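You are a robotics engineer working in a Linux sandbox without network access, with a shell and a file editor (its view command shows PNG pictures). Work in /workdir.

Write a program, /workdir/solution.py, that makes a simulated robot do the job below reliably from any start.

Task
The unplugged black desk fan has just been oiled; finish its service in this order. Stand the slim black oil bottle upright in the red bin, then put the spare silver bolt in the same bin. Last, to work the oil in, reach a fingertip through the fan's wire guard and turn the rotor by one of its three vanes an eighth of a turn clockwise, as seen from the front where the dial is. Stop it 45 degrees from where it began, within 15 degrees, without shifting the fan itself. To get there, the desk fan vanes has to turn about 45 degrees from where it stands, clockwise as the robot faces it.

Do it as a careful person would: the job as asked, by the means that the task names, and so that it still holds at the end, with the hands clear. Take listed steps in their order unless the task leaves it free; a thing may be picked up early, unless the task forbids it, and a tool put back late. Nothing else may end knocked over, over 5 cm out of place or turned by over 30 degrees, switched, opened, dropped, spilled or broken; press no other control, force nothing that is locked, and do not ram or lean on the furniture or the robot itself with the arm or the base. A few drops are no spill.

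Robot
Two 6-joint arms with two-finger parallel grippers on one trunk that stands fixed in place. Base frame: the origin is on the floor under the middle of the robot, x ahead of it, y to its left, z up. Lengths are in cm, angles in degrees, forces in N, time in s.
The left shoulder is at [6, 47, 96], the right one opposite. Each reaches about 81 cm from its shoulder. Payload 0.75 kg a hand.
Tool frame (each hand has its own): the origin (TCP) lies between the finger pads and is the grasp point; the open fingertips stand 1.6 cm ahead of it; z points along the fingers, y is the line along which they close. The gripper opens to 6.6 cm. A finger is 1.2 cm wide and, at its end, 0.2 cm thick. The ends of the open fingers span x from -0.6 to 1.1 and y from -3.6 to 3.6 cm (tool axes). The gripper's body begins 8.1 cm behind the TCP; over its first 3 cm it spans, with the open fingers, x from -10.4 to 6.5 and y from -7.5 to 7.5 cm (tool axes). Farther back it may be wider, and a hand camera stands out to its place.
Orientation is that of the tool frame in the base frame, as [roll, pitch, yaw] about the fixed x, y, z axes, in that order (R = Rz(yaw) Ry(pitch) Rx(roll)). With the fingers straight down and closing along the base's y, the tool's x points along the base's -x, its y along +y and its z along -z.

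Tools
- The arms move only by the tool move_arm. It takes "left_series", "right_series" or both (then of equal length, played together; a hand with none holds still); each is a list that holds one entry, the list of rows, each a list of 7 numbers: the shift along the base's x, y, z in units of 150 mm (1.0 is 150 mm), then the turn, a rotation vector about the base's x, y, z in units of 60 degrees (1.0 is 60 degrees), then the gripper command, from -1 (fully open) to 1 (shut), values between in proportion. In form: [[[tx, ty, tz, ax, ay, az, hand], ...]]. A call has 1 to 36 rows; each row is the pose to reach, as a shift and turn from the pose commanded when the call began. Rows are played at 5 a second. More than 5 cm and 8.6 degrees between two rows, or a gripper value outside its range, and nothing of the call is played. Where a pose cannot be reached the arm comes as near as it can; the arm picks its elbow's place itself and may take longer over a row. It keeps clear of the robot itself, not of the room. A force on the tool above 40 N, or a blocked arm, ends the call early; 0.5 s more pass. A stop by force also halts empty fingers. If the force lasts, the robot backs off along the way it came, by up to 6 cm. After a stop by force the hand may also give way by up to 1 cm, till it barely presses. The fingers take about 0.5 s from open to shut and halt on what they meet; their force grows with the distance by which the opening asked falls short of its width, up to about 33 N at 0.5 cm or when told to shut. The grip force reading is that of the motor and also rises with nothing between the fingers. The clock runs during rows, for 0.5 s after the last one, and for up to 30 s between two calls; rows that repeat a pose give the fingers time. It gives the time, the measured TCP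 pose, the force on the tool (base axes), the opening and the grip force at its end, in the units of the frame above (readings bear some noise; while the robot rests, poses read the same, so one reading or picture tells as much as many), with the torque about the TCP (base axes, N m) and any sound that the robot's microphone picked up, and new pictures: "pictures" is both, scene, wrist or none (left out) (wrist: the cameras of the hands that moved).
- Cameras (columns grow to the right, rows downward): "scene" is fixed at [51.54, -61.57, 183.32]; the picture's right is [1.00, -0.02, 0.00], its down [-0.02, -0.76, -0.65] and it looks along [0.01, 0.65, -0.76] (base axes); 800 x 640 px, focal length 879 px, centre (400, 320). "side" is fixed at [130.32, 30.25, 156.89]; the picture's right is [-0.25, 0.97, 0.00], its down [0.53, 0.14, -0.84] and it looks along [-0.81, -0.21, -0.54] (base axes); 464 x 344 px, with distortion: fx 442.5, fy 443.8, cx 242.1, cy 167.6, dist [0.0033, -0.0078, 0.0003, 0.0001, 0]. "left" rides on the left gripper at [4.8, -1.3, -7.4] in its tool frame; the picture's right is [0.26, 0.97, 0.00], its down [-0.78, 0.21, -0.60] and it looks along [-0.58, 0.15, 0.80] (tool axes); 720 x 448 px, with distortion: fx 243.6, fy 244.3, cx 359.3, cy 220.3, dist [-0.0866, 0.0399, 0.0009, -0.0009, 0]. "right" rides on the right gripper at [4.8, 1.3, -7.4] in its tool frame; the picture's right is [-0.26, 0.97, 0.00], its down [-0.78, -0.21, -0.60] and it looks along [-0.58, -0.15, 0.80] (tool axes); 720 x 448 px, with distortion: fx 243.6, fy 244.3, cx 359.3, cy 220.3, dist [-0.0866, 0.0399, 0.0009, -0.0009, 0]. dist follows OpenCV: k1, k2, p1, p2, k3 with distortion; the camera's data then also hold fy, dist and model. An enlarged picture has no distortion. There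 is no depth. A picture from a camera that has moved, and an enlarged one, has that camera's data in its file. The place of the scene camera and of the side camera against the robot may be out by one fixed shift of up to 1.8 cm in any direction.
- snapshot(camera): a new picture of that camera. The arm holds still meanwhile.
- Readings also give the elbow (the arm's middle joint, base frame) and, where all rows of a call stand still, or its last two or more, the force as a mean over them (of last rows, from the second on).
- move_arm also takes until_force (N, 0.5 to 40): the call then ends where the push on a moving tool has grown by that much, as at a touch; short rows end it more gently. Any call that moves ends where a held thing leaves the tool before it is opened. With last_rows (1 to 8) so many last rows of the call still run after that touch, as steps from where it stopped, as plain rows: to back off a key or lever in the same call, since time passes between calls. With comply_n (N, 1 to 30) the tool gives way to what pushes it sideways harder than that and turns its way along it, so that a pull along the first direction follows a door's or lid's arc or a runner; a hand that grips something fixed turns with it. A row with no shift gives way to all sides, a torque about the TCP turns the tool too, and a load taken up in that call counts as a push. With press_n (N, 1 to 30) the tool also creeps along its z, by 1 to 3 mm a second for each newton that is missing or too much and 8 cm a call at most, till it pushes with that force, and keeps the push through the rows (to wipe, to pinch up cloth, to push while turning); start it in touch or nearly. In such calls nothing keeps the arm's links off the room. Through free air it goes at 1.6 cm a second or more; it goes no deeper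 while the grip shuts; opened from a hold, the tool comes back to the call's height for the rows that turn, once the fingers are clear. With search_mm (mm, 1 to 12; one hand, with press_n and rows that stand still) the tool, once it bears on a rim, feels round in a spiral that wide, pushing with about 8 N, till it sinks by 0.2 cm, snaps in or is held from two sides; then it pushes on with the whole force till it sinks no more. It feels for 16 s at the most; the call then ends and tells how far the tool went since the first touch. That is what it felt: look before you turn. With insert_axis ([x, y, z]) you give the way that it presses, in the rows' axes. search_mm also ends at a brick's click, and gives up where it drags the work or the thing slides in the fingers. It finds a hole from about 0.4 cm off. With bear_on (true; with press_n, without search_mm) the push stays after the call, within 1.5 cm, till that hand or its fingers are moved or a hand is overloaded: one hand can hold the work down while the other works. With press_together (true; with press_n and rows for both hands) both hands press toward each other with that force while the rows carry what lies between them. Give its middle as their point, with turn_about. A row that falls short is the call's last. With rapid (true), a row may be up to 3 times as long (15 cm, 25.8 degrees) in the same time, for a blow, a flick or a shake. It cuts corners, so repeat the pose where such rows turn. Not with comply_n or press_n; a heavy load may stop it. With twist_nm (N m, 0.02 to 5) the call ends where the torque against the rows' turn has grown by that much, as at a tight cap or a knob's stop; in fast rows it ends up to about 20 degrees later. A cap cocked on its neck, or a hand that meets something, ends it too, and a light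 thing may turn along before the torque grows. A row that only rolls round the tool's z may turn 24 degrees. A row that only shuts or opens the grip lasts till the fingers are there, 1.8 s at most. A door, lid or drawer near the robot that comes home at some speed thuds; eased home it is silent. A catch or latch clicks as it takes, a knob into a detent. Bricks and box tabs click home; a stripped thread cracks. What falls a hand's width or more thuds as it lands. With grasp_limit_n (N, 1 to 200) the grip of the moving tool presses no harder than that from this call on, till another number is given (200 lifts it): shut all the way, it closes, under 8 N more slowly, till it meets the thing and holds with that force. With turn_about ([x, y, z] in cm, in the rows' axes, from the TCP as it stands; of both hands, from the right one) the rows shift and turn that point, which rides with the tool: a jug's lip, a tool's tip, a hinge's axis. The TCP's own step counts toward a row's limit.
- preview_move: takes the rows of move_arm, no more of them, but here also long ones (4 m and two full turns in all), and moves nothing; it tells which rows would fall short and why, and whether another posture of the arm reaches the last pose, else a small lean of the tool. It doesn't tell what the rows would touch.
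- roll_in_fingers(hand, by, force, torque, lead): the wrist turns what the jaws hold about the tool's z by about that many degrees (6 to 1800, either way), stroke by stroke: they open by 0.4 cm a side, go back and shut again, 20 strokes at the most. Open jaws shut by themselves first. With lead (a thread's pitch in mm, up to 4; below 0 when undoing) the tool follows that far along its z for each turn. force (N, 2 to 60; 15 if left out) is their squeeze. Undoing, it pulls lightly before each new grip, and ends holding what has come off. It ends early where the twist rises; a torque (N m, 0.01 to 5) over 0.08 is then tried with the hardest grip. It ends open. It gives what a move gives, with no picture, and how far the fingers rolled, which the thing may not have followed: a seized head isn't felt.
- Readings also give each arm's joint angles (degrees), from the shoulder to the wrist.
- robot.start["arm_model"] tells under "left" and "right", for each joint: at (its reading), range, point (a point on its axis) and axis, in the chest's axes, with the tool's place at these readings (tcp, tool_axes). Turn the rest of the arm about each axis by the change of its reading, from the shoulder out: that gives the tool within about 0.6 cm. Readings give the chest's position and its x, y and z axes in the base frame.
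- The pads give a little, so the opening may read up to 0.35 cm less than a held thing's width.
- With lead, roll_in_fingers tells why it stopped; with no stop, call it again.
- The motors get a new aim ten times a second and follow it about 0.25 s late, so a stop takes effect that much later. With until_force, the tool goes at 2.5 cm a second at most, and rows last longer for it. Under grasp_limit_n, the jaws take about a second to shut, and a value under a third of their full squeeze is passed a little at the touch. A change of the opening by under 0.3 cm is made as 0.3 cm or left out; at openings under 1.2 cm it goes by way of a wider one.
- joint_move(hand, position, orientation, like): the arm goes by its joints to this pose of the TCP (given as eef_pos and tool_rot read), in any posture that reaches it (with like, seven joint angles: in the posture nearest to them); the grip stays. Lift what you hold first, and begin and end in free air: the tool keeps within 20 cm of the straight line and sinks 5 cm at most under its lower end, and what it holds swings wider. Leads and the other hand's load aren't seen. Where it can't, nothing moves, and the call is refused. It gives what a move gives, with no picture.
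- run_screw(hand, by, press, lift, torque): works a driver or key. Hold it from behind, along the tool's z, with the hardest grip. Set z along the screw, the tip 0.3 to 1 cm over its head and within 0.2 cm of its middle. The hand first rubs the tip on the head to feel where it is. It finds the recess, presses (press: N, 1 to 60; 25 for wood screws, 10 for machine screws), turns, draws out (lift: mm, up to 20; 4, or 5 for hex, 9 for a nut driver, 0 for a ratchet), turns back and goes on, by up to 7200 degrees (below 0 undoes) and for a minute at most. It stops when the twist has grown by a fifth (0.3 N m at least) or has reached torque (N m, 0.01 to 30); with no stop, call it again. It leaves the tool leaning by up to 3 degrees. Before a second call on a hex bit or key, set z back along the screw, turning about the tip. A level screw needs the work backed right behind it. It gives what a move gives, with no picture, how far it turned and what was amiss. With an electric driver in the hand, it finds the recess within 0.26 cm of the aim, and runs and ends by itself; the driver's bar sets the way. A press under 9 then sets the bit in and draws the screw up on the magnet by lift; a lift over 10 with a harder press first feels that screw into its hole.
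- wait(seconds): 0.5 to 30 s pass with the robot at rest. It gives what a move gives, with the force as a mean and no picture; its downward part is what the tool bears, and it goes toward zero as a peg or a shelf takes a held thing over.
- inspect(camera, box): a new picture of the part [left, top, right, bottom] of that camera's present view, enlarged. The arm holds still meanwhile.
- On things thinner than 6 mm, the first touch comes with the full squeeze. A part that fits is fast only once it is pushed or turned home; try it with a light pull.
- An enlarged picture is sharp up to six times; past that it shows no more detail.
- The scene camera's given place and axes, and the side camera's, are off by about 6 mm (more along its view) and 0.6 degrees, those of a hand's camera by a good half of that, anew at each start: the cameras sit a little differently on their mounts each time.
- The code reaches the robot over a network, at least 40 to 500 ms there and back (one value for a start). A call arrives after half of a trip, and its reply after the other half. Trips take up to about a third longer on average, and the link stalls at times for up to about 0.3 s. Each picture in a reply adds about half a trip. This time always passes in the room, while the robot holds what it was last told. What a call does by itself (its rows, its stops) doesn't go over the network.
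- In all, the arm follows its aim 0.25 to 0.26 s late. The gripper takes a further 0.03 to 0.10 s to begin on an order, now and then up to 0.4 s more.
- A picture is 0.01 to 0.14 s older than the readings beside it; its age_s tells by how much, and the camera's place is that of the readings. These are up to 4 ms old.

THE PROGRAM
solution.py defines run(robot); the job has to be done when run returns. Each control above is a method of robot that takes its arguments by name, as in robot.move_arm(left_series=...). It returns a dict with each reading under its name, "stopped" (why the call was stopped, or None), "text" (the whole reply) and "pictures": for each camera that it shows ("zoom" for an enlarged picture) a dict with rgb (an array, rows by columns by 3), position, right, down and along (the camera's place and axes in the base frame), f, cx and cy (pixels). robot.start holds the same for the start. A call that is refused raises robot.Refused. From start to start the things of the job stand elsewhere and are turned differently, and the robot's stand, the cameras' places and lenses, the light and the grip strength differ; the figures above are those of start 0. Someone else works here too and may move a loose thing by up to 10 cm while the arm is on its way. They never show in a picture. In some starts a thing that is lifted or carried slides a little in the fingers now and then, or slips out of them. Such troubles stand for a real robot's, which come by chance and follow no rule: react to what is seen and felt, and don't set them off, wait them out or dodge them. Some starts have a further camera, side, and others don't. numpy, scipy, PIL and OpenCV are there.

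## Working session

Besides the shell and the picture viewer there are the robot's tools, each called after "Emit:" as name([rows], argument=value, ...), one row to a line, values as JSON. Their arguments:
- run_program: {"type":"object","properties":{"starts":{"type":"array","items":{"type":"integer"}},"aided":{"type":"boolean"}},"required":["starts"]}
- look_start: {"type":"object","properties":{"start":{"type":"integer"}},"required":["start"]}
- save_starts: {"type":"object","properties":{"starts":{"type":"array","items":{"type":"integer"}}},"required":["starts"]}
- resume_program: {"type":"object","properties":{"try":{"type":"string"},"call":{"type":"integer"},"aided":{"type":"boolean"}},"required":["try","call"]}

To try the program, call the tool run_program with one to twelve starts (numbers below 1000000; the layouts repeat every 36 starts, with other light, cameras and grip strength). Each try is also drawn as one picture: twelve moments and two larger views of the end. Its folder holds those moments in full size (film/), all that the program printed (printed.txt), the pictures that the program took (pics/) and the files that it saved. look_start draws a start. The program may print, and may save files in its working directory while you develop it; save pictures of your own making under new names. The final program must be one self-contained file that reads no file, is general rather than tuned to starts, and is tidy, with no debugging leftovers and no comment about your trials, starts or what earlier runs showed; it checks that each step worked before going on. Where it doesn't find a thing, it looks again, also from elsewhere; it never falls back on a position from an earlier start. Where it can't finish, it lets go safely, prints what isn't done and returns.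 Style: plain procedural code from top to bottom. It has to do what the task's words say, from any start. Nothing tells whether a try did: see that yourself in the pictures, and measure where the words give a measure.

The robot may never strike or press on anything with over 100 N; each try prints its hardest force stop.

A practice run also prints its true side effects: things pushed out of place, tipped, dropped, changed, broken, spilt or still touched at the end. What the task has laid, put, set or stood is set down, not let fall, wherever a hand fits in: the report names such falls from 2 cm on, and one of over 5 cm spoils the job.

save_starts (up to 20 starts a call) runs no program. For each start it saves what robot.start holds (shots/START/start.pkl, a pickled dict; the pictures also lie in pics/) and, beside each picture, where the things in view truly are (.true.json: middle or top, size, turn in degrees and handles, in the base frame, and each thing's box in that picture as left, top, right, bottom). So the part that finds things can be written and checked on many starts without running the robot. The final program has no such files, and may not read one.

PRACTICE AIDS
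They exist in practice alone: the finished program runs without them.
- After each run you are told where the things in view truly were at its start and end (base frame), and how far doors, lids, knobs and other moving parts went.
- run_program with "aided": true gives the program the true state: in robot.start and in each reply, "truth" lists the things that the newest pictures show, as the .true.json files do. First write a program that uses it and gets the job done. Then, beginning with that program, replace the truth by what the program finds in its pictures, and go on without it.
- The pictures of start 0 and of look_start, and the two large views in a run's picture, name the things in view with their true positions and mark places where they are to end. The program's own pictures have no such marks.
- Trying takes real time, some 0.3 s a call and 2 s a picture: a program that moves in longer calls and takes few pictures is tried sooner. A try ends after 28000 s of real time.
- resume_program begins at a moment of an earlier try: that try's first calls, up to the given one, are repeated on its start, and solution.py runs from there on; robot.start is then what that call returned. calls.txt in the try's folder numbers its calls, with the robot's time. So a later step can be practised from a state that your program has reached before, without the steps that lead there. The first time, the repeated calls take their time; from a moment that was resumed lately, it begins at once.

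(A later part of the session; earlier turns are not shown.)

Emit:
run_program(starts=[21,44,49,56,65,62,50,57], aided=true)

```text
start 21: the program ran to its end; ended at 754 s after 270 calls; force stops 0; side effects: none; picture: runs/032_start21/film.png
truly, at the start (base frame, cm): sealed contact oil bottle middle [56.7, -4.7, 91.5], turned 99.0 degrees; rework bin top [67.2, 7.1, 85.3], turned 93.0 degrees; bolt middle [57.2, -22.4, 85.9], turned -15.0 degrees; rework bin middle [67.2, 7.1, 88.0], turned 93.0 degrees; desk fan vanes middle [69.3, -20.0, 111.5], turned to -0.0 degrees (shut 0.0, open 180.0)
truly, at the end (base frame, cm): sealed contact oil bottle middle [70.2, 9.5, 91.8], turned 80.0 degrees; rework bin top [67.2, 7.0, 85.3], turned 94.0 degrees; bolt middle [62.7, 4.3, 85.9], turned -16.0 degrees; rework bin middle [67.2, 7.0, 88.0], turned 94.0 degrees; desk fan vanes middle [69.4, -20.0, 111.5], turned to 45.1 degrees (shut 0.0, open 180.0); desk fan speed dial middle [66.5, -20.1, 89.7], turned to 0.0 degrees (shut 0.0, open 120.0); desk fan middle [73.5, -20.0, 104.9], turned -90.0 degrees
truly, parts that move: desk fan vanes turns from 0 (shut) to 180 (open) degrees: -0 at the start, -0 to 45.1 on the way, 45.1 at the end; desk fan speed dial turns from 0 (shut) to 120 (open) degrees: 0 at the start, 0 to 0 on the way, 0 at the end; insulation tester power switch turns from -7 (shut) to 7 (open) degrees: -7 at the start, -7 to -7 on the way, -7 at the end; programming jig power switch turns from -7 (shut) to 7 (open) degrees: -7 at the start, -7 to -7 on the way, -7 at the end; programming jig flash key slides from 0 (shut) to 3 (open) mm: -0 at the start, -0 to -0 on the way, -0 at the end; programming jig test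 key slides from 0 (shut) to 3 (open) mm: -0 at the start, -0 to -0 on the way, -0 at the end; programming jig clamp turns from 0 (shut) to 80 (open) degrees: -0 at the start, -0 to -0 on the way, -0 at the end; insulation tester hood turns from 0 (shut) to 80 (open) degrees: -0 at the start, -0 to -0 on the way, -0 at the end
Done: bottle and bolt are in the bin, and the rotor has turned by 45 degrees.
wall 2285 cpu 305 pics 73

start 44: the program ran to its end; ended at 535 s after 233 calls; force stops 0; side effects: none; picture: runs/032_start44/film.png
truly, at the start (base frame, cm): sealed contact oil bottle middle [50.7, -4.8, 91.5], turned -174.0 degrees; rework bin top [60.5, 5.1, 85.3], turned -175.0 degrees; bolt middle [50.7, -24.0, 85.9], turned 52.0 degrees; rework bin middle [60.5, 5.1, 88.0], turned -175.0 degrees; desk fan vanes middle [69.3, -20.0, 111.5], turned to -0.0 degrees (shut 0.0, open 180.0)
truly, at the end (base frame, cm): sealed contact oil bottle middle [58.1, -0.9, 91.8], turned -158.0 degrees; rework bin top [60.5, 5.0, 85.3], turned -175.0 degrees; bolt middle [62.6, 5.4, 86.2], turned 42.0 degrees; rework bin middle [60.5, 5.0, 88.0], turned -175.0 degrees; desk fan vanes middle [69.4, -20.1, 111.5], turned to 44.1 degrees (shut 0.0, open 180.0); desk fan speed dial middle [66.6, -20.1, 89.7], turned to 0.0 degrees (shut 0.0, open 120.0); desk fan middle [73.6, -20.1, 104.9], turned -89.0 degrees
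truly, parts that move: desk fan vanes turns from 0 (shut) to 180 (open) degrees: -0 at the start, -0 to 44.1 on the way, 44.1 at the end; desk fan speed dial turns from 0 (shut) to 120 (open) degrees: 0 at the start, 0 to 0 on the way, 0 at the end; insulation tester power switch turns from -7 (shut) to 7 (open) degrees: -7 at the start, -7 to -7 on the way, -7 at the end; programming jig power switch turns from -7 (shut) to 7 (open) degrees: -7 at the start, -7 to -7 on the way, -7 at the end; programming jig flash key slides from 0 (shut) to 3 (open) mm: -0 at the start, -0 to -0 on the way, -0 at the end; programming jig test key slides from 0 (shut) to 3 (open) mm: -0 at the start, -0 to -0 on the way, -0 at the end; programming jig clamp turns from 0 (shut) to 80 (open) degrees: -0 at the start, -0 to -0 on the way, -0 at the end; insulation tester hood turns from 0 (shut) to 80 (open) degrees: -0 at the start, -0 to -0 on the way, -0 at the end
Done: bottle and bolt are in the bin, and the rotor has turned by 43 degrees.
wall 1818 cpu 232 pics 61

start 49: the program ran to its end; ended at 713 s after 244 calls; force stops 0; side effects: none; picture: runs/032_start49/film.png
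truly, at the start (base frame, cm): sealed contact oil bottle middle [51.5, -7.0, 91.5], turned 177.0 degrees; rework bin top [61.1, 4.6, 85.3], turned -78.0 degrees; bolt middle [56.2, -14.5, 85.9], turned -83.0 degrees; rework bin middle [61.1, 4.6, 88.0], turned -78.0 degrees; desk fan vanes middle [69.3, -20.0, 111.5], turned to -0.0 degrees (shut 0.0, open 180.0)
truly, at the end (base frame, cm): sealed contact oil bottle middle [56.3, 0.5, 91.8], turned 157.0 degrees; rework bin top [61.1, 4.5, 85.3], turned -79.0 degrees; bolt middle [65.0, 7.6, 85.9], turned -62.0 degrees; rework bin middle [61.1, 4.5, 88.0], turned -79.0 degrees; desk fan vanes middle [69.4, -20.0, 111.5], turned to 47.6 degrees (shut 0.0, open 180.0); desk fan speed dial middle [66.5, -20.0, 89.7], turned to 0.0 degrees (shut 0.0, open 120.0); desk fan middle [73.5, -20.0, 104.9], turned -90.0 degrees
truly, parts that move: desk fan vanes turns from 0 (shut) to 180 (open) degrees: -0 at the start, -0 to 47.6 on the way, 47.6 at the end; desk fan speed dial turns from 0 (shut) to 120 (open) degrees: 0 at the start, 0 to 0 on the way, 0 at the end; programming jig flash key slides from 0 (shut) to 3 (open) mm: -0 at the start, -0 to -0 on the way, -0 at the end; programming jig power switch turns from -7 (shut) to 7 (open) degrees: -7 at the start, -7 to -7 on the way, -7 at the end; programming jig test key slides from 0 (shut) to 3 (open) mm: -0 at the start, -0 to -0 on the way, -0 at the end; programming jig clamp turns from 0 (shut) to 80 (open) degrees: -0 at the start, -0 to -0 on the way, -0 at the end; insulation tester power switch turns from -7 (shut) to 7 (open) degrees: -7 at the start, -7 to -7 on the way, -7 at the end; insulation tester hood turns from 0 (shut) to 80 (open) degrees: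 -0 at the start, -0 to -0 on the way, -0 at the end
Done: bottle and bolt are in the bin, and the rotor has turned by 48 degrees.
wall 2266 cpu 273 pics 67

start 56: the program ran to its end; ended at 727 s after 257 calls; force stops 0; side effects: none; picture: runs/032_start56/film.png
truly, at the start (base frame, cm): sealed contact oil bottle middle [53.4, -8.4, 91.5], turned 69.0 degrees; rework bin top [63.8, 6.1, 85.3], turned 142.0 degrees; bolt middle [59.5, -25.3, 85.9], turned 88.0 degrees; rework bin middle [63.8, 6.1, 88.0], turned 142.0 degrees; desk fan vanes middle [69.3, -20.0, 111.5], turned to -0.0 degrees (shut 0.0, open 180.0)
truly, at the end (base frame, cm): sealed contact oil bottle middle [61.5, 1.0, 91.8], turned 55.0 degrees; rework bin top [63.8, 6.1, 85.3], turned 142.0 degrees; bolt middle [67.6, 5.3, 88.1], turned 156.0 degrees; rework bin middle [63.8, 6.1, 88.0], turned 142.0 degrees; desk fan vanes middle [69.4, -20.1, 111.5], turned to 42.9 degrees (shut 0.0, open 180.0); desk fan speed dial middle [66.6, -20.2, 89.7], turned to 0.0 degrees (shut 0.0, open 120.0); desk fan middle [73.6, -20.1, 104.9], turned -89.0 degrees
truly, parts that move: desk fan vanes turns from 0 (shut) to 180 (open) degrees: -0 at the start, -0 to 42.9 on the way, 42.9 at the end; desk fan speed dial turns from 0 (shut) to 120 (open) degrees: 0 at the start, 0 to 0 on the way, 0 at the end; insulation tester power switch turns from -7 (shut) to 7 (open) degrees: -7 at the start, -7 to -7 on the way, -7 at the end; programming jig flash key slides from 0 (shut) to 3 (open) mm: -0 at the start, -0 to -0 on the way, -0 at the end; programming jig test key slides from 0 (shut) to 3 (open) mm: -0 at the start, -0 to -0 on the way, -0 at the end; programming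 jig power switch turns from -7 (shut) to 7 (open) degrees: -7 at the start, -7 to -7 on the way, -7 at the end; programming jig clamp turns from 0 (shut) to 80 (open) degrees: -0 at the start, -0 to -0 on the way, -0 at the end; insulation tester hood turns from 0 (shut) to 80 (open) degrees: -0 at the start, -0 to -0 on the way, -0 at the end
Done: bottle and bolt are in the bin, and the rotor has turned by 43 degrees.
wall 2215 cpu 358 pics 71

start 65: the program ran to its end; ended at 447 s after 183 calls; force stops 0; side effects: bolt was let fall 2 cm into its place; picture: runs/032_start65/film.png
truly, at the start (base frame, cm): sealed contact oil bottle middle [53.2, -13.3, 91.5], turned 57.0 degrees; rework bin top [55.3, 3.4, 85.3], turned -6.0 degrees; bolt middle [50.7, -21.8, 85.9], turned -1.0 degrees; rework bin middle [55.3, 3.4, 88.0], turned -6.0 degrees; desk fan vanes middle [69.3, -25.0, 111.5], turned to -0.0 degrees (shut 0.0, open 180.0)
truly, at the end (base frame, cm): sealed contact oil bottle middle [53.9, -0.4, 91.8], turned 52.0 degrees; rework bin top [54.5, 4.0, 85.3], turned -4.0 degrees; bolt middle [53.6, 8.8, 86.2], turned 43.0 degrees; rework bin middle [54.5, 4.0, 88.0], turned -4.0 degrees; desk fan vanes middle [69.3, -25.3, 111.5], turned to 47.0 degrees (shut 0.0, open 180.0); desk fan speed dial middle [66.4, -25.2, 89.7], turned to 0.0 degrees (shut 0.0, open 120.0); desk fan middle [73.4, -25.6, 104.9], turned -93.0 degrees
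truly, parts that move: desk fan vanes turns from 0 (shut) to 180 (open) degrees: -0 at the start, -0 to 47 on the way, 47 at the end; desk fan speed dial turns from 0 (shut) to 120 (open) degrees: 0 at the start, 0 to 0 on the way, 0 at the end; programming jig flash key slides from 0 (shut) to 3 (open) mm: -0 at the start, -0 to -0 on the way, -0 at the end; programming jig power switch turns from -7 (shut) to 7 (open) degrees: -7 at the start, -7 to -7 on the way, -7 at the end; programming jig test key slides from 0 (shut) to 3 (open) mm: -0 at the start, -0 to -0 on the way, -0 at the end; insulation tester power switch turns from -7 (shut) to 7 (open) degrees: -7 at the start, -7 to -7 on the way, -7 at the end; insulation tester voltage dial turns from -70 (shut) to 70 (open) degrees: -70 at the start, -70 to -70 on the way, -70 at the end; programming jig clamp turns from 0 (shut) to 80 (open) degrees: -0 at the start, -0 to -0 on the way, -0 at the end
Done: bottle and bolt are in the bin, and the rotor has turned by 47 degrees.
wall 1431 cpu 175 pics 55

start 62: the program ran to its end; ended at 744 s after 294 calls; force stops 0; side effects: bolt was let fall 2 cm into its place; picture: runs/032_start62/film.png
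truly, at the start (base frame, cm): sealed contact oil bottle middle [55.0, -10.5, 91.5], turned 74.0 degrees; rework bin top [54.7, 4.9, 85.3], turned 143.0 degrees; bolt middle [57.0, -17.8, 85.9], turned 4.0 degrees; rework bin middle [54.7, 4.9, 88.0], turned 143.0 degrees; desk fan vanes middle [69.3, -25.0, 111.5], turned to -0.0 degrees (shut 0.0, open 180.0)
truly, at the end (base frame, cm): sealed contact oil bottle middle [53.9, -0.7, 91.8], turned 78.0 degrees; rework bin top [55.4, 4.6, 85.3], turned 142.0 degrees; bolt middle [51.5, 5.2, 85.9], turned -129.0 degrees; rework bin middle [55.4, 4.6, 88.0], turned 142.0 degrees; desk fan vanes middle [69.4, -25.0, 111.5], turned to 47.5 degrees (shut 0.0, open 180.0); desk fan speed dial middle [66.5, -25.1, 89.7], turned to 0.0 degrees (shut 0.0, open 120.0); desk fan middle [73.5, -25.0, 104.9], turned -90.0 degrees
truly, parts that move: desk fan vanes turns from 0 (shut) to 180 (open) degrees: -0 at the start, -0 to 47.5 on the way, 47.5 at the end; desk fan speed dial turns from 0 (shut) to 120 (open) degrees: 0 at the start, 0 to 0 on the way, 0 at the end; programming jig power switch turns from -7 (shut) to 7 (open) degrees: -7 at the start, -7 to -7 on the way, -7 at the end; programming jig flash key slides from 0 (shut) to 3 (open) mm: -0 at the start, -0 to -0 on the way, -0 at the end; insulation tester power switch turns from -7 (shut) to 7 (open) degrees: -7 at the start, -7 to -7 on the way, -7 at the end; programming jig test key slides from 0 (shut) to 3 (open) mm: -0 at the start, -0 to -0 on the way, -0 at the end; programming jig clamp turns from 0 (shut) to 80 (open) degrees: -0 at the start, -0 to -0 on the way, -0 at the end; insulation tester hood turns from 0 (shut) to 80 (open) degrees: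 -0 at the start, -0 to -0 on the way, -0 at the end
Done: bottle and bolt are in the bin, and the rotor has turned by 48 degrees.
wall 2335 cpu 348 pics 79

start 50: the program ran to its end; ended at 629 s after 242 calls; force stops 0; side effects: none; picture: runs/032_start50/film.png
truly, at the start (base frame, cm): sealed contact oil bottle middle [51.1, -1.6, 91.5], turned 160.0 degrees; rework bin top [66.0, 9.0, 85.3], turned -87.0 degrees; bolt middle [52.8, -14.4, 85.9], turned 82.0 degrees; rework bin middle [66.0, 9.0, 88.0], turned -87.0 degrees; desk fan vanes middle [69.3, -20.0, 111.5], turned to -0.0 degrees (shut 0.0, open 180.0)
truly, at the end (base frame, cm): sealed contact oil bottle middle [70.2, 11.4, 91.8], turned -171.0 degrees; rework bin top [66.0, 9.0, 85.3], turned -87.0 degrees; bolt middle [67.3, 6.5, 86.2], turned 17.0 degrees; rework bin middle [66.0, 9.0, 88.0], turned -87.0 degrees; desk fan vanes middle [69.4, -20.1, 111.5], turned to 45.7 degrees (shut 0.0, open 180.0); desk fan speed dial middle [66.5, -20.1, 89.7], turned to 0.0 degrees (shut 0.0, open 120.0); desk fan middle [73.5, -20.0, 104.9], turned -90.0 degrees
truly, parts that move: desk fan vanes turns from 0 (shut) to 180 (open) degrees: -0 at the start, -0 to 45.7 on the way, 45.7 at the end; desk fan speed dial turns from 0 (shut) to 120 (open) degrees: 0 at the start, 0 to 0 on the way, 0 at the end; insulation tester power switch turns from -7 (shut) to 7 (open) degrees: -7 at the start, -7 to -7 on the way, -7 at the end; programming jig power switch turns from -7 (shut) to 7 (open) degrees: -7 at the start, -7 to -7 on the way, -7 at the end; programming jig flash key slides from 0 (shut) to 3 (open) mm: -0 at the start, -0 to -0 on the way, -0 at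 the end; programming jig clamp turns from 0 (shut) to 80 (open) degrees: -0 at the start, -0 to -0 on the way, -0 at the end; programming jig test key slides from 0 (shut) to 3 (open) mm: -0 at the start, -0 to -0 on the way, -0 at the end; insulation tester hood turns from 0 (shut) to 80 (open) degrees: -0 at the start, -0 to -0 on the way, -0 at the end
Done: bottle and bolt are in the bin, and the rotor has turned by 46 degrees.
wall 2026 cpu 269 pics 63

start 57: the program ran to its end; ended at 626 s after 226 calls; force stops 0; side effects: bolt was let fall 3 cm into its place; picture: runs/032_start57/film.png
truly, at the start (base frame, cm): sealed contact oil bottle middle [56.7, -4.7, 91.5], turned 99.0 degrees; rework bin top [67.2, 7.1, 85.3], turned 93.0 degrees; bolt middle [57.2, -22.4, 85.9], turned -15.0 degrees; rework bin middle [67.2, 7.1, 88.0], turned 93.0 degrees; desk fan vanes middle [69.3, -20.0, 111.5], turned to -0.0 degrees (shut 0.0, open 180.0)
truly, at the end (base frame, cm): sealed contact oil bottle middle [64.7, -5.4, 91.8], turned 103.0 degrees; rework bin top [67.4, -2.7, 85.3], turned 93.0 degrees; bolt middle [64.2, -0.3, 86.2], turned -112.0 degrees; rework bin middle [67.4, -2.7, 88.0], turned 93.0 degrees; desk fan vanes middle [69.4, -20.0, 111.5], turned to 47.4 degrees (shut 0.0, open 180.0); desk fan speed dial middle [66.5, -20.0, 89.7], turned to 0.0 degrees (shut 0.0, open 120.0); desk fan middle [73.5, -20.0, 104.9], turned -90.0 degrees
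truly, parts that move: desk fan vanes turns from 0 (shut) to 180 (open) degrees: -0 at the start, -0 to 47.4 on the way, 47.4 at the end; desk fan speed dial turns from 0 (shut) to 120 (open) degrees: 0 at the start, 0 to 0 on the way, 0 at the end; insulation tester power switch turns from -7 (shut) to 7 (open) degrees: -7 at the start, -7 to -7 on the way, -7 at the end; programming jig power switch turns from -7 (shut) to 7 (open) degrees: -7 at the start, -7 to -7 on the way, -7 at the end; programming jig flash key slides from 0 (shut) to 3 (open) mm: -0 at the start, -0 to -0 on the way, -0 at the end; programming jig test key slides from 0 (shut) to 3 (open) mm: -0 at the start, -0 to -0 on the way, -0 at the end; programming jig clamp turns from 0 (shut) to 80 (open) degrees: -0 at the start, -0 to -0 on the way, -0 at the end; insulation tester voltage dial turns from -70 (shut) to 70 (open) degrees: -70 at the start, -70 to -70 on the way, -70 at the end
Done: bottle and bolt are in the bin, and the rotor has turned by 48 degrees.
wall 1971 cpu 273 pics 63
```

```bash
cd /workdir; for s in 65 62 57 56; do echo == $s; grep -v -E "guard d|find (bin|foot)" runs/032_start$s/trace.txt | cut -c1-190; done
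```

```text
== 65
[0 0s]  find bottle [ 53.8 -13.5  91.5] d[ 0.6 -0.2  0. ] yaw -0  0.29 0.35
[0 0s]  find bolt [ 51.4 -21.8  85.8] d[ 0.7 -0.  -0.1] yaw 177  0.41 0.09
[25 122s] CAL 20(24) 38(1) 45(1) 29(9) 38(3) 57(1) 46(2) 55(1) 54(1) 50(2) [ 0.1  0.   0.3 -1.1 -2.  -2.5 -0.2 -0.3  0.8 -0.6  0.4 -0.1 -2.3  2.2 -0.3  0.2  0.3  0.3 -0.4 -1.3 -1.6] [ 73.1 -
[29 143s]  find bottle [ 53.8 -14.2  91.5] d[ 0.6 -0.9  0. ] yaw -2  0.29 0.45 0.29 0.35
[29 143s]  find bolt [ 51.3 -22.5  85.8] d[ 0.6 -0.7 -0.1] yaw 179  0.17 0.43 0.41 0.09
[29 143s]  plan bottle right direct 0.79 grip [-0.2 34.1 30.7  5.7] rest [55.  -1.8 91.5] gap 0.0 fall 0.0 slope 46
[31 180s]  still bottle True [ 53.5 -14.   91.5] d[ 0.3 -0.7  0. ] moved [-0.3  0.2  0. ] 0.35
[33 183s]  still bottle True [ 53.5 -14.   91.5] d[ 0.3 -0.7  0. ] moved [-0.  0.  0.] 0.41
[37 190s] PICK bottle right   (array([ 0.1, -0. ,  0. ]), 'ax -136') w 3.28
[37 190s]  plan bottle right direct 0.70 grip [  0.4  64.2 -34.6  88.4] rest [54.9 -1.9 91.5] gap 0.0 fall 0.0 slope 46
[43 207s]  watch [ 54.7  -1.9 101.1] d[ 0.6 -0.8 -0. ] tilt 0 w 3.28
[70 231s]  touch 0.0 off [0.1 0.4 0.2] tips z 90.40 [-5.6, -3.8, -0.6] w 3.25
[73 236s] PUT bottle [55.  -1.5 92. ] w 5.16
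[79 247s]  find bottle [55.3 -1.7 91.5] d[ 0.8 -0.9 -0.3] yaw -0  0.16 0.25 0.22 0.15
[79 247s]  find bolt [ 51.2 -22.5  85.8] d[ 0.5 -0.7 -0.1] yaw 179  0.17 0.40 0.41 0.08
[79 247s]  plan bolt right direct 4.09 grip [-1.2  4.9  0.1 19.3] rest [53.1  6.3 85.8] gap 1.4 fall 3.1 slope 52
[79 247s]  plan bolt right relay 4.83 grip [ -0.1  -1.6   2.  167. ] rest [51.5 -8.8 85.8] gap 0.0 fall 0.6 slope 28
[79 247s]  plan bolt left direct 5.27 grip [ -1.2  44.8   8.8 -64.7] rest [55.6  3.7 85.8] gap 0.0 fall 1.1 slope 32
[81 284s]  still bolt True [ 50.9 -22.7  85.8] d[ 0.2 -0.9 -0.1] moved [-0.3 -0.2  0. ] 0.63
[83 287s]  still bolt True [ 50.9 -22.6  85.8] d[ 0.2 -0.8 -0.1] moved [-0.  0.  0.] 0.61
[93 295s]  touch 0.06 off [ 0.1 -0.1  0.3] tips z 85.27 [-11.8, -5.1, -3.2] w 3.36
[95 297s]  pinch [ 0.1 -0.1 -0.2] tips z 85.08 roll 0.04 w 1.54
[97 301s] PICK bolt right   (array([1.7, 0. , 0.8]), 'ax -4') w 0.84
[97 301s]  plan bolt right direct 3.50 grip [ -1.1 -20.  -39.   -6.2] rest [53.   6.3 85.8] gap 1.2 fall 2.9 slope 53
[103 313s]  watch [53.   6.2 96.1] d[ 0.9 -0.7  0.2] tilt 48 w 0.84
[124 333s]  touch 0.36 off [0.3 0.  0.4] tips z 89.70 [12.1, 19.5, -0.2] w 0.84
[127 338s] PUT bolt [53.3  6.4 89.5] w 2.44
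[133 349s]  find bottle [54.8 -1.2 91.5] d[ 0.9 -0.8 -0.3] yaw -1  0.20 0.28 0.24 0.16
[133 349s]  find bolt [54.7  8.5 85.8] d[ 1.1 -0.3 -0.4] yaw -141  0.28 0.40 0.31 0.18
[135 373s] FACE [ 69.7 -26.3 111.4] [ 1.3 -0.7 -0.8] vane 0.0 true -0.0
[183 447s] FACE [ 69.6 -26.6 111.5] [-1.3 -0.2 -3.9] vane -47.0 true 47.0
== 62
[0 0s]  find bottle [ 55.4 -11.3  91.5] d[ 0.4 -0.8  0. ] yaw 0  0.30 0.24
[0 0s]  find bolt [ 57.4 -18.8  85.8] d[ 0.4 -1.  -0.1] yaw -178  0.44 -0.04
[27 125s] CAL 39(3) 45(2) 45(1) 41(1) 43(2) 57(1) 48(2) 56(1) 57(1) 51(1) [ 0.8  0.3  0.3 -2.3 -0.9 -3.2 -0.1  0.1  0.9 -1.4  0.1 -0.1  3.   0.3  0.8  0.1 -0.1  0.1 -0.1  0.3 -1. ] [ 73.2 -2
[31 139s]  find bottle [ 55.5 -10.5  91.5] d[ 0.5 -0.   0. ] yaw -1  0.04 0.44 0.30 0.24
[31 139s]  find bolt [ 57.4 -18.   85.8] d[ 0.4 -0.2 -0.1] yaw -176  -0.08 0.35 0.43 -0.04
[31 139s]  plan bottle left direct 2.88 grip [ 0.7 69.1 12.7 46.8] rest [50.2  2.  91.5] gap 0.0 fall 0.0 slope 70
[31 139s]  plan bottle right direct 1.06 grip [ 0.7 40.6 28.1 20.6] rest [53.7 -0.7 91.5] gap 0.0 fall 0.0 slope 49
[31 139s]  plan bottle right relay 0.76 grip [-0.2 40.6 28.1 12.6] rest [54.1  3.6 91.5] gap 0.0 fall 0.0 slope 49
[31 139s]  plan bottle left direct 1.14 grip [ 0.7 43.  20.4 -5.6] rest [54.2 -1.4 91.5] gap 0.0 fall 0.0 slope 48
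[33 176s]  still bottle True [ 55.4 -10.6  91.5] d[ 0.4 -0.1  0. ] moved [-0. -0.  0.] 0.39
[35 180s]  still bottle True [ 55.5 -10.4  91.5] d[0.5 0.1 0. ] moved [0.  0.1 0. ] 0.42
[39 187s] PICK bottle right   (array([ 0.8, -0. ,  0.5]), 'ax -139') w 3.28
[39 187s]  plan bottle right direct 0.85 grip [  0.6  16.7 -41.5 -62.2] rest [53.6 -0.6 91.5] gap 0.0 fall 0.0 slope 49
[45 202s]  watch [ 53.6  -0.6 101.4] d[ 0.4  0.1 -0. ] tilt 0 w 3.28
[73 229s]  touch -0.02 off [ 0.   0.2 -0. ] tips z 90.98 [8.8, 6.4, 1.3] w 3.28
[76 235s] PUT bottle [53.6 -0.4 91.8] w 5.15
[82 246s]  find bottle [53.6 -0.5 91.5] d[ 0.5  0.  -0.3] yaw 78  0.17 0.26 0.26 0.11
[82 246s]  find bolt [ 57.4 -17.9  85.8] d[ 0.4 -0.1 -0.1] yaw -177  -0.03 0.35 0.42 -0.05
[82 246s]  plan bolt right direct 4.14 grip [   0.6   21.5  -10.2 -159.2] rest [49.6  2.2 85.8] gap 0.8 fall 2.8 slope 35
[82 246s]  plan bolt right relay 2.85 grip [   0.5   16.2   -8.  -119.9] rest [51.5 -9.9 85.8] gap 0.0 fall 0.4 slope 28
[82 246s]  plan bolt left direct 2.76 grip [ -1.2  45.8  17.9 -31.7] rest [59.3  7.6 85.8] gap 0.0 fall 0.7 slope 34
[84 284s]  still bolt True [ 57.4 -17.9  85.8] d[ 0.4 -0.1 -0.1] moved [0. 0. 0.] 0.53
[86 286s]  still bolt True [ 57.4 -17.9  85.8] d[ 0.4 -0.1 -0.1] moved [-0. -0.  0.] 0.43
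[97 297s]  touch -0.05 off [ 0.2  0.2 -0. ] tips z 84.97 [2.5, 3.3, 2.7] w 3.38
[99 299s]  pinch [ 0.1 -0.2  0. ] tips z 84.98 roll -0.01 w 1.48
[101 302s] PICK bolt right >  (array([ 0.6, -0. ,  0.9]), 'ax -161') w 0.83
[101 302s]  plan bolt right relay 2.68 grip [   0.6   58.9   50.  -180. ] rest [51.5 -9.7 85.8] gap 0.0 fall 0.2 slope 23
[119 329s]  touch -0.05 off [ 0.2  0.2 -0. ] tips z 85.11 [2.9, 4.2, -0.8] w 0.83
[122 334s] PUT bolt [51.8 -9.5 86. ] w 2.45
[128 345s]  find bottle [53.6 -0.4 91.5] d[ 0.5  0.1 -0.3] yaw 76  0.17 0.26 0.26 0.10
[128 345s]  find bolt [51.8 -9.  85.8] d[ 0.4 -0.1 -0.1] yaw 160  0.20 0.40 0.45 -0.03
[128 345s]  plan bolt left direct 3.34 grip [ 0.6 46.8 21.8 -7.7] rest [57.1  5.3 85.8] gap 0.0 fall 0.8 slope 32
[128 345s]  plan bolt right direct 4.22 grip [  0.6  19.3 -16.2 -86.6] rest [50.7  4.3 85.8] gap 0.5 fall 2.5 slope 40
[128 345s]  plan bolt right relay 3.04 grip [  -0.2   15.4    2.3 -161.2] rest [51.5 -9.6 85.8] gap 0.0 fall 0.2 slope 25
[128 345s]  plan bolt left direct 2.78 grip [ -1.2  45.7  19.4 -58.8] rest [59.3  7.6 85.8] gap 0.0 fall 0.7 slope 34
[130 383s]  still bolt True [51.6 -8.8 85.8] d[ 0.2  0.1 -0.1] moved [-0.2  0.2  0. ] 0.37
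[132 385s]  still bolt True [52.4 -9.  85.8] d[ 1.  -0.1 -0.1] moved [ 0.8 -0.2  0. ] 0.31
[137 390s]  touch 2.03 off [ 0.2 -0.1  2. ] tips z 86.87 [9.6, -17.3, 0.2] w 3.38
[140 395s] PICK bolt left   None w 3.38
[146 406s]  find bottle [54.1 -0.6 91.5] d[ 0.5  0.  -0.3] yaw 78  0.17 0.26 0.26 0.10
[146 406s]  find bolt [51.9 -9.1 85.8] d[ 0.5 -0.2 -0.1] yaw 160  0.18 0.42 0.42 -0.02
[146 406s]  plan bolt left direct 3.28 grip [ 0.6 46.9 21.1  9.9] rest [57.8  5.2 85.8] gap 0.0 fall 0.8 slope 33
[146 406s]  plan bolt right direct 4.36 grip [   0.6   19.7  -16.3 -173.6] rest [50.1  2.  85.8] gap 0.8 fall 2.8 slope 35
[146 406s]  plan bolt right relay 3.00 grip [ 0.6 16.8 -3.4 59.8] rest [51.5 -9.4 85.8] gap 0.0 fall 0.1 slope 22
[146 406s]  plan bolt left direct 3.25 grip [  0.6  46.7  18.6 -86.7] rest [56.3  9.1 85.8] gap 0.0 fall 1.1 slope 21
[148 443s]  still bolt True [51.6 -8.8 85.8] d[ 0.2  0.1 -0.1] moved [-0.4  0.3  0. ] 0.37
[150 446s]  still bolt True [52.5 -9.  85.8] d[ 1.1 -0.1 -0.1] moved [ 0.9 -0.3  0. ] 0.34
[155 451s]  touch 1.98 off [ 0.1 -0.2  1.9] tips z 86.80 [-7.3, 14.4, 0.0] w 3.38
[158 456s] PICK bolt left  conf None w 3.38
[164 467s]  find bottle [54.8 -0.9 91.5] d[ 0.6 -0.1 -0.3] yaw 78  0.17 0.25 0.27 0.11
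[164 467s]  find bolt [51.9 -9.1 85.8] d[ 0.5 -0.2 -0.1] yaw 156  0.15 0.37 0.42 -0.02
[164 467s]  plan bolt left direct 3.52 grip [  0.6  46.9  20.6 -18.9] rest [56.9  8.9 85.8] gap 0.0 fall 1.1 slope 22
[164 467s]  plan bolt right direct 4.24 grip [ -1.2  18.1   3.6 117.6] rest [51.6  3.6 85.8] gap 1.2 fall 2.8 slope 47
[164 467s]  plan bolt right relay 2.86 grip [ 0.5 16.1  0.7 98.9] rest [ 51.5 -10.1  85.8] gap 0.0 fall 0.2 slope 20
[164 467s]  plan bolt left direct 2.75 grip [-1.2 46.2 15.1 41.1] rest [60.2  6.7 85.8] gap 0.0 fall 0.6 slope 35
[166 504s]  still bolt True [51.9 -9.  85.8] d[ 0.5 -0.1 -0.1] moved [0. 0. 0.] 0.56
[168 507s]  still bolt False [51.9 -9.  85.8] d[-0.8  6.4 -0.1] moved [0. 0. 0.] -0.08
[177 515s]  touch 0.3 off [-0.1 -0.   0.3] tips z 84.94 [-9.9, -8.1, -2.3] w 3.42
[179 518s]  pinch [ 0.2  0.  -0.2] tips z 84.94 roll 0.26 w 1.58
[183 525s] PICK bolt right > conf None w 2.41
[189 537s]  find bottle [54.7 -0.8 91.5] d[ 0.5 -0.  -0.3] yaw 78  0.17 0.25 0.27 0.11
[189 537s]  find bolt [ 53.2 -15.5  85.8] d[ 0.5 -0.1 -0.1] yaw 164  0.10 0.41 0.43 -0.04
[189 537s]  plan bolt right direct 4.09 grip [   0.6   15.1  -17.2 -136.7] rest [50.7  1.9 85.8] gap 0.9 fall 2.8 slope 35
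[189 537s]  plan bolt right relay 2.56 grip [   0.3   13.6   -8.8 -164.7] rest [51.5 -9.7 85.8] gap 0.0 fall 0.3 slope 27
[189 537s]  plan bolt left direct 2.68 grip [-1.2 45.3 16.7 21.6] rest [58.7  4.7 85.8] gap 0.0 fall 0.6 slope 34
[191 574s]  still bolt True [ 53.2 -15.4  85.8] d[ 0.5 -0.  -0.1] moved [0. 0. 0.] 0.50
[193 577s]  still bolt True [ 53.1 -15.4  85.8] d[ 0.4 -0.  -0.1] moved [-0.1  0.   0. ] 0.31
[203 586s]  touch -0.02 off [0.  0.1 0. ] tips z 84.97 [-6.6, -6.5, -1.8] w 3.42
[205 589s]  pinch [ 0.  -0.2 -0. ] tips z 84.94 roll -0.01 w 1.58
[207 592s] PICK bolt right   (array([ 0.8, -0. ,  1. ]), 'ax -157') w 0.83
[207 592s]  plan bolt right direct 4.06 grip [ -1.2 -14.4 -33.8 -40.1] rest [50.7  1.9 85.8] gap 1.0 fall 2.9 slope 35
[213 605s]  watch [50.5  1.7 96.5] d[ 0.4 -0.3 -0.1] tilt 58 w 0.83
[235 627s]  touch 0.16 off [0.4 0.3 0.2] tips z 88.75 [3.8, 5.1, 3.1] w 0.83
[238 633s] PUT bolt [51.1  2.2 89.3] w 2.45
[244 644s]  find bottle [54.4 -0.8 91.5] d[ 0.5 -0.1 -0.3] yaw 78  0.17 0.26 0.26 0.12
[244 644s]  find bolt [52.   5.3 85.8] d[ 0.5  0.1 -0.1] yaw 47  -0.08 0.41 0.32 0.06
[246 667s] FACE [ 69.7 -25.3 111.6] [ 0.9 -0.9 -0.3] vane 0.0 true -0.0
[294 744s] FACE [ 69.6 -25.3 111.5] [-0.9 -0.7  0.1] vane -48.0 true 47.5
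== 57
[0 0s]  find bottle [57.  -4.7 91.5] d[0.3 0.  0. ] yaw 0  0.32 0.29
[0 0s]  find bolt [72.3 12.2 85.8] d[15.1 34.6 -0.1] yaw -95  0.39 -0.06
[25 125s] CAL 42(3) 51(2) 49(1) 50(1) 48(1) 55(1) 46(1) 56(1) 48(1) 54(1) [-0.5  0.  -0.   2.1  0.7 -0.4  0.  -0.2  0.2  0.8  0.2  0.2 -2.6 -0.3 -1.4  0.   0.3  0.4 -0.3 -0.3 -0.3] [ 73.  -2
[30 147s]  find bottle [57.  -4.6 91.5] d[0.3 0.1 0. ] yaw -1  0.17 0.32 0.32 0.29
[30 147s]  find bolt [72.4 12.4 85.8] d[15.2 34.8 -0.1] yaw -95  -0.08 -0.08 0.39 -0.07
[30 147s]  plan bottle left direct 1.65 grip [ 0.7 60.  18.4 10.7] rest [68.8  9.  91.5] gap 0.0 fall 0.0 slope 63
[30 147s]  plan bottle right direct 3.08 grip [  0.2  62.1  31.  -55.7] rest [62.2  3.6 91.5] gap 0.0 fall 0.0 slope 69
[30 147s]  plan bottle right relay 0.55 grip [ -0.3  46.2 -22.6  79.9] rest [53.8  0.3 91.5] gap 0.0 fall 0.0 slope 51
[30 147s]  plan bottle left direct 1.34 grip [  0.7  55.3 -30.2  59. ] rest [68.7  9.  91.5] gap 0.0 fall 0.0 slope 63
[32 184s]  still bottle True [57.1 -4.6 91.5] d[0.4 0.1 0. ] moved [0.1 0.  0. ] 0.48
[34 188s]  still bottle True [57.  -4.7 91.5] d[0.3 0.  0. ] moved [-0.1 -0.   0. ] 0.48
[38 195s] PICK bottle right >  (array([ 0.1, -0. , -0.1]), 'ax -142') w 3.27
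[38 195s]  plan bottle right relay 0.38 grip [  0.6  23.  -27.   38.1] rest [53.8  0.3 91.5] gap 0.0 fall 0.0 slope 52
[56 225s]  touch 0.01 off [0.1 0.1 0. ] tips z 89.88 [-1.1, -0.2, -1.7] w 3.27
[59 231s] PUT bottle [53.9  0.4 91.5] w 5.17
[65 242s]  find bottle [53.9  0.5 91.5] d[0.2 0.1 0. ] yaw 22  0.32 0.44 0.43 0.23
[65 242s]  find bolt [ 57.8 -22.5  85.8] d[ 0.6 -0.1 -0.1] yaw 166  -0.09 0.19 0.29 -0.07
[65 242s]  plan bottle left direct 1.89 grip [  0.7  63.8  31.5 -71.6] rest [65.7  0.4 91.5] gap 0.0 fall 0.0 slope 71
[65 242s]  plan bottle right direct 1.38 grip [  0.7  62.3 -30.2 -24.9] rest [64.7 -5.5 91.5] gap 0.0 fall 0.0 slope 69
[65 242s]  plan bottle right relay 0.57 grip [ -0.3  48.9 -22.8 -39.9] rest [53.9  0.7 91.5] gap 0.0 fall 0.0 slope 54
[65 242s]  plan bottle left direct 1.89 grip [  0.7  63.8  31.6 -16.9] rest [65.8  0.4 91.5] gap 0.0 fall 0.0 slope 71
[67 280s]  still bottle True [54.4  0.6 91.5] d[0.7 0.2 0. ] moved [0.5 0.1 0. ] 0.43
[69 283s]  still bottle True [53.9  0.5 91.5] d[0.2 0.1 0. ] moved [-0.5 -0.2  0. ] 0.39
[73 290s] PICK bottle right   (array([0.9, 0. , 0.4]), 'ax -159') w 3.27
[73 290s]  plan bottle right direct 0.96 grip [ 0.3 16.1 17.5 78.9] rest [64.8 -5.5 91.5] gap 0.0 fall 0.0 slope 69
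[79 304s]  watch [ 64.7  -5.7 101.5] d[ 0.2 -0.1 -0.2] tilt 1 w 3.27
[108 334s]  touch -0.15 off [ 0.2  0.1 -0. ] tips z 91.38 [-9.9, -7.4, 1.9] w 3.27
[111 340s] PUT bottle [65.  -5.4 91.8] w 5.17
[117 352s]  find bottle [65.1 -5.2 91.5] d[ 0.3  0.2 -0.3] yaw 14  0.09 0.21 0.20 0.04
[117 352s]  find bolt [ 57.5 -22.4  85.8] d[ 0.3 -0.  -0.1] yaw 164  -0.09 0.20 0.30 -0.08
[117 352s]  plan bolt right direct 5.08 grip [   0.6   15.4  -12.4 -134.7] rest [62.5  0.3 85.8] gap 1.1 fall 3.4 slope 55
[117 352s]  plan bolt right relay 1.07 grip [  0.6   9.9  -5.7 179.3] rest [53.1  3.1 85.8] gap 0.0 fall 0.4 slope 38
[117 352s]  plan bolt left direct 6.37 grip [   0.6   36.1    9.3 -118.8] rest [63.2  1.  85.8] gap 1.8 fall 4.0 slope 53
[117 352s]  plan bolt left direct 5.01 grip [ 0.6 19.4 14.4 80. ] rest [62.9 -0.5 85.8] gap 1.3 fall 3.6 slope 55
[119 389s]  still bolt True [ 57.2 -22.3  85.8] d[ 0.   0.1 -0.1] moved [-0.3  0.2  0. ] 0.51
[121 392s]  still bolt True [ 57.2 -22.3  85.8] d[ 0.   0.1 -0.1] moved [-0.  0.  0.] 0.50
[130 401s]  touch 0.21 off [0.1 0.1 0.2] tips z 85.18 [-1.8, 0.8, 2.9] w 3.44
[132 403s]  pinch [ 0.  -0.1  0. ] tips z 85.21 roll -0.02 w 1.48
[134 407s] PICK bolt right   (array([0.7, 0. , 1.2]), 'ax -160') w 0.83
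[134 407s]  plan bolt right direct 4.90 grip [ 0.2 24.3 41.3 17.9] rest [62.8  0.4 85.8] gap 1.2 fall 3.4 slope 55
[140 420s]  watch [62.7  0.3 96.8] d[0.2 0.  0.2] tilt 76 w 0.83
[161 442s]  touch 0.66 off [ 0.3 -0.   0.7] tips z 89.87 [4.0, 4.7, 0.0] w 0.84
[164 448s] PUT bolt [63.1  0.4 90.3] w 2.44
[170 459s]  find bottle [65.  -5.1 91.5] d[ 0.3  0.3 -0.3] yaw 14  0.09 0.22 0.21 0.05
[170 459s]  find bolt None   -0.07 0.08 -0.04 -0.08
[174 494s]  find bottle [65.  -5.3 91.5] d[ 0.3  0.1 -0.3] yaw 14  0.12 0.24 0.09 0.22 0.20 0.05
[174 494s]  find bolt [64.4 -0.2 85.8] d[ 0.2  0.1 -0.4] yaw 68  0.18 0.49 -0.09 0.07 -0.04 -0.05
[178 545s] FACE [ 69.4 -20.1 111.4] [ 0.5 -0.2  0.5] vane 0.0 true -0.0
[226 626s] FACE [ 69.5 -20.1 111.5] [-0.5 -0.1  0.6] vane -48.0 true 47.4
== 56
[0 0s]  find bottle [52.1 -9.8 91.5] d[-1.3 -1.4  0. ] yaw 0  0.32 0.32
[0 0s]  find bolt [ 58.  -26.6  85.8] d[-1.5 -1.3 -0.1] yaw -90  0.35 -0.02
[27 125s] CAL 37(3) 41(3) 48(2) 43(2) 45(2) 53(2) 40(1) 52(1) 51(1) 56(1) [ 0.2  0.3  0.2 -0.5  1.7 -2.9 -0.   0.1  0.7 -0.6  0.1  0.1  1.8  1.4 -0.6 -0.  -0.2  0.2  1.   1.5  0. ] [ 72.5 -2
[31 140s]  find bottle [53.2 -8.2 91.5] d[-0.2  0.2  0. ] yaw 0  0.06 0.34 0.32 0.31
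[31 140s]  find bolt [ 59.1 -25.1  85.8] d[-0.4  0.2 -0.1] yaw -87  -0.40 0.14 0.40 -0.03
[31 140s]  plan bottle left direct 1.52 grip [  0.7  60.7 -19.8 -40.6] rest [60.9  1.5 91.5] gap 0.0 fall 0.0 slope 64
[31 140s]  plan bottle right direct 1.24 grip [  0.4  55.1  37.2 -31.4] rest [61.5  1.  91.5] gap 0.0 fall 0.0 slope 66
[31 140s]  plan bottle right relay 0.62 grip [ -0.3  36.1 -22.9 -47.8] rest [53.4 -4.4 91.5] gap 0.0 fall 0.0 slope 43
[31 140s]  plan bottle left direct 1.27 grip [  0.7  55.3  23.5 -41.5] rest [61.6  0.9 91.5] gap 0.0 fall 0.0 slope 60
[33 176s]  still bottle True [53.  -8.  91.5] d[-0.4  0.4  0. ] moved [-0.2  0.2  0. ] 0.34
[35 180s]  still bottle True [53.1 -7.8 91.5] d[-0.3  0.6  0. ] moved [0.1 0.2 0. ] 0.34
[39 187s] PICK bottle right   (array([ 0.5, -0. ,  0.5]), 'ax -156') w 3.06
[39 187s]  plan bottle right direct 0.92 grip [  0.4  47.4  -1.4 -64.2] rest [61.3  1.4 91.5] gap 0.0 fall 0.0 slope 66
[45 202s]  watch [ 61.5   1.4 101. ] d[-0.1  0.7 -0.1] tilt 0 w 3.06
[72 230s]  touch 0.02 off [0.  0.2 0.2] tips z 91.25 [3.7, 2.2, -0.4] w 3.06
[75 235s] PUT bottle [61.3  1.6 92. ] w 5.17
[81 246s]  find bottle [61.   0.9 91.5] d[-0.5 -0.1 -0.3] yaw 60  0.13 0.15 0.21 0.06
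[81 246s]  find bolt [ 59.1 -25.1  85.8] d[-0.4  0.2 -0.1] yaw -87  -0.40 0.17 0.38 -0.03
[81 246s]  plan bolt right direct 6.08 grip [ -1.2  11.9 -17.7 -66.4] rest [57.6  4.4 85.8] gap 1.4 fall 3.5 slope 57
[81 246s]  plan bolt right relay 1.57 grip [  0.6  14.2  -0.3 177.7] rest [52.3 -3.8 85.8] gap 0.0 fall 0.2 slope 28
[81 246s]  plan bolt left direct 2.87 grip [-1.2 35.9  2.8 17.1] rest [67.5  9.8 85.8] gap 0.0 fall 2.2 slope 51
[83 283s]  still bolt True [ 59.  -25.4  85.8] d[-0.5 -0.1 -0.1] moved [-0.1 -0.3  0. ] 0.55
[85 286s]  still bolt False [ 59.  -25.4  85.8] d[ 2.5 -5.5 -0.1] moved [0. 0. 0.] 0.06
[88 292s] PICK bolt right >  None w 3.36
[94 304s]  find bottle [61.1  0.8 91.5] d[-0.4 -0.2 -0.3] yaw 59  0.13 0.07 0.21 0.06
[94 304s]  find bolt [ 56.  -19.9  85.8] d[-0.5  0.  -0.1] yaw -84  -0.40 0.18 0.41 -0.03
[94 304s]  plan bolt right direct 5.76 grip [ -1.2  12.8 -19.5 -79. ] rest [57.6  4.4 85.8] gap 1.4 fall 3.5 slope 57
[94 304s]  plan bolt right relay 1.36 grip [ 0.2 12.7  3.1 -4.1] rest [52.3 -3.8 85.8] gap 0.0 fall 0.2 slope 28
[94 304s]  plan bolt left direct 2.88 grip [ -1.2  36.2   4.1 -70.5] rest [66.1 10.  85.8] gap 0.0 fall 2.3 slope 45
[96 341s]  still bolt True [ 56.  -19.9  85.8] d[-0.5  0.  -0.1] moved [-0.  0.  0.] 0.38
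[98 344s]  still bolt True [ 56.  -19.9  85.8] d[-0.5  0.  -0.1] moved [0. 0. 0.] 0.34
[107 352s]  touch 0.27 off [ 0.1 -0.   0.3] tips z 85.03 [-9.7, -4.5, -2.4] w 3.38
[109 354s]  pinch [ 0.1 -0.  -0.2] tips z 85.00 roll -0.19 w 1.48
[111 357s] PICK bolt right >  (array([0.1, 0. , 1. ]), 'ax -8') w 0.84
[111 357s]  plan bolt right relay 1.08 grip [-0.6  7.1 46.2 34.8] rest [52.3 -3.8 85.8] gap 0.0 fall 0.2 slope 28
[129 383s]  touch -0.25 off [ 0.2  0.2 -0.2] tips z 85.04 [-13.0, -12.8, -3.8] w 0.84
[132 389s] PUT bolt [52.5 -3.6 85.8] w 2.43
[138 400s]  find bottle [61.1  0.7 91.5] d[-0.4 -0.3 -0.3] yaw 58  0.13 0.08 0.21 0.06
[138 400s]  find bolt [52.8 -3.3 85.8] d[-0.6  0.  -0.1] yaw -43  0.33 0.36 0.40 0.01
[138 400s]  plan bolt left direct 2.94 grip [ -1.2  34.9   5.1 -58.7] rest [67.5  9.8 85.8] gap 0.0 fall 2.2 slope 51
[138 400s]  plan bolt right direct 6.10 grip [  -1.2   26.3  -16.4 -167. ] rest [57.6  4.4 85.8] gap 1.3 fall 3.4 slope 56
[138 400s]  plan bolt right relay 1.95 grip [-1.2 27.  -4.3 79.6] rest [51.9  0.2 85.8] gap 0.0 fall 0.2 slope 32
[138 400s]  plan bolt left direct 2.37 grip [ -1.2  27.3   9.4 170.9] rest [63.9  9.5 85.8] gap 0.0 fall 2.2 slope 42
[140 438s]  still bolt True [52.8 -3.2 85.8] d[-0.6  0.1 -0.1] moved [-0.   0.1  0. ] 0.53
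[142 440s]  still bolt True [52.7 -3.1 85.8] d[-0.7  0.2 -0.1] moved [-0.1  0.1  0. ] 0.61
[151 449s]  touch 0.37 off [ 0.4 -0.3  0.6] tips z 85.48 [-10.3, 12.9, -1.1] w 3.4
[153 451s]  pinch [-0.3 -0.  -0.2] tips z 85.28 roll 0.05 w 1.48
[155 454s] PICK bolt left   (array([-0.2,  0. ,  1.8]), 'ax 144') w 0.84
[155 454s]  plan bolt left direct 2.16 grip [  0.3 -18.6 -40.9 -75.2] rest [66.7  5.8 85.8] gap 0.0 fall 2.3 slope 52
[161 470s]  watch [66.9  6.  97.3] d[-0.6  0.2  0.2] tilt 97 w 0.84
[187 496s]  touch 0.0 off [0.3 0.3 0. ] tips z 88.60 [-15.8, 8.0, -2.4] w 0.84
[190 501s] PUT bolt [67.   6.1 88.5] w 2.43
[197 516s]  find bottle [61.1  0.8 91.5] d[-0.4 -0.2 -0.3] yaw 56  0.14 0.13 0.21 0.06
[197 516s]  find bolt None   -0.08 -0.07 -0.09 -0.07
[201 553s]  find bottle [61.   0.8 91.5] d[-0.5 -0.2 -0.3] yaw 55  0.14 0.23 0.14 0.13 0.21 0.06
[201 553s]  find bolt None   -0.03 0.08 -0.16 0.05 -0.09 0.01
[205 599s]  find bottle [61.3  0.9 91.5] d[-0.2 -0.1 -0.3] yaw 56  0.15 -0.40 0.14 0.23 0.14 0.12 0.21 0.06
[205 599s]  find bolt None   -0.08 -0.07 0.07 -0.08 -0.03 -0.08 -0.08 -0.00
[209 650s] FACE [ 68.9 -20.  111.6] [ 0.5 -1.   0.2] vane 1.0 true -0.0
[257 727s] FACE [ 69.  -20.1 111.6] [-1.9 -0.6  1.1] vane -42.0 true 42.9
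```

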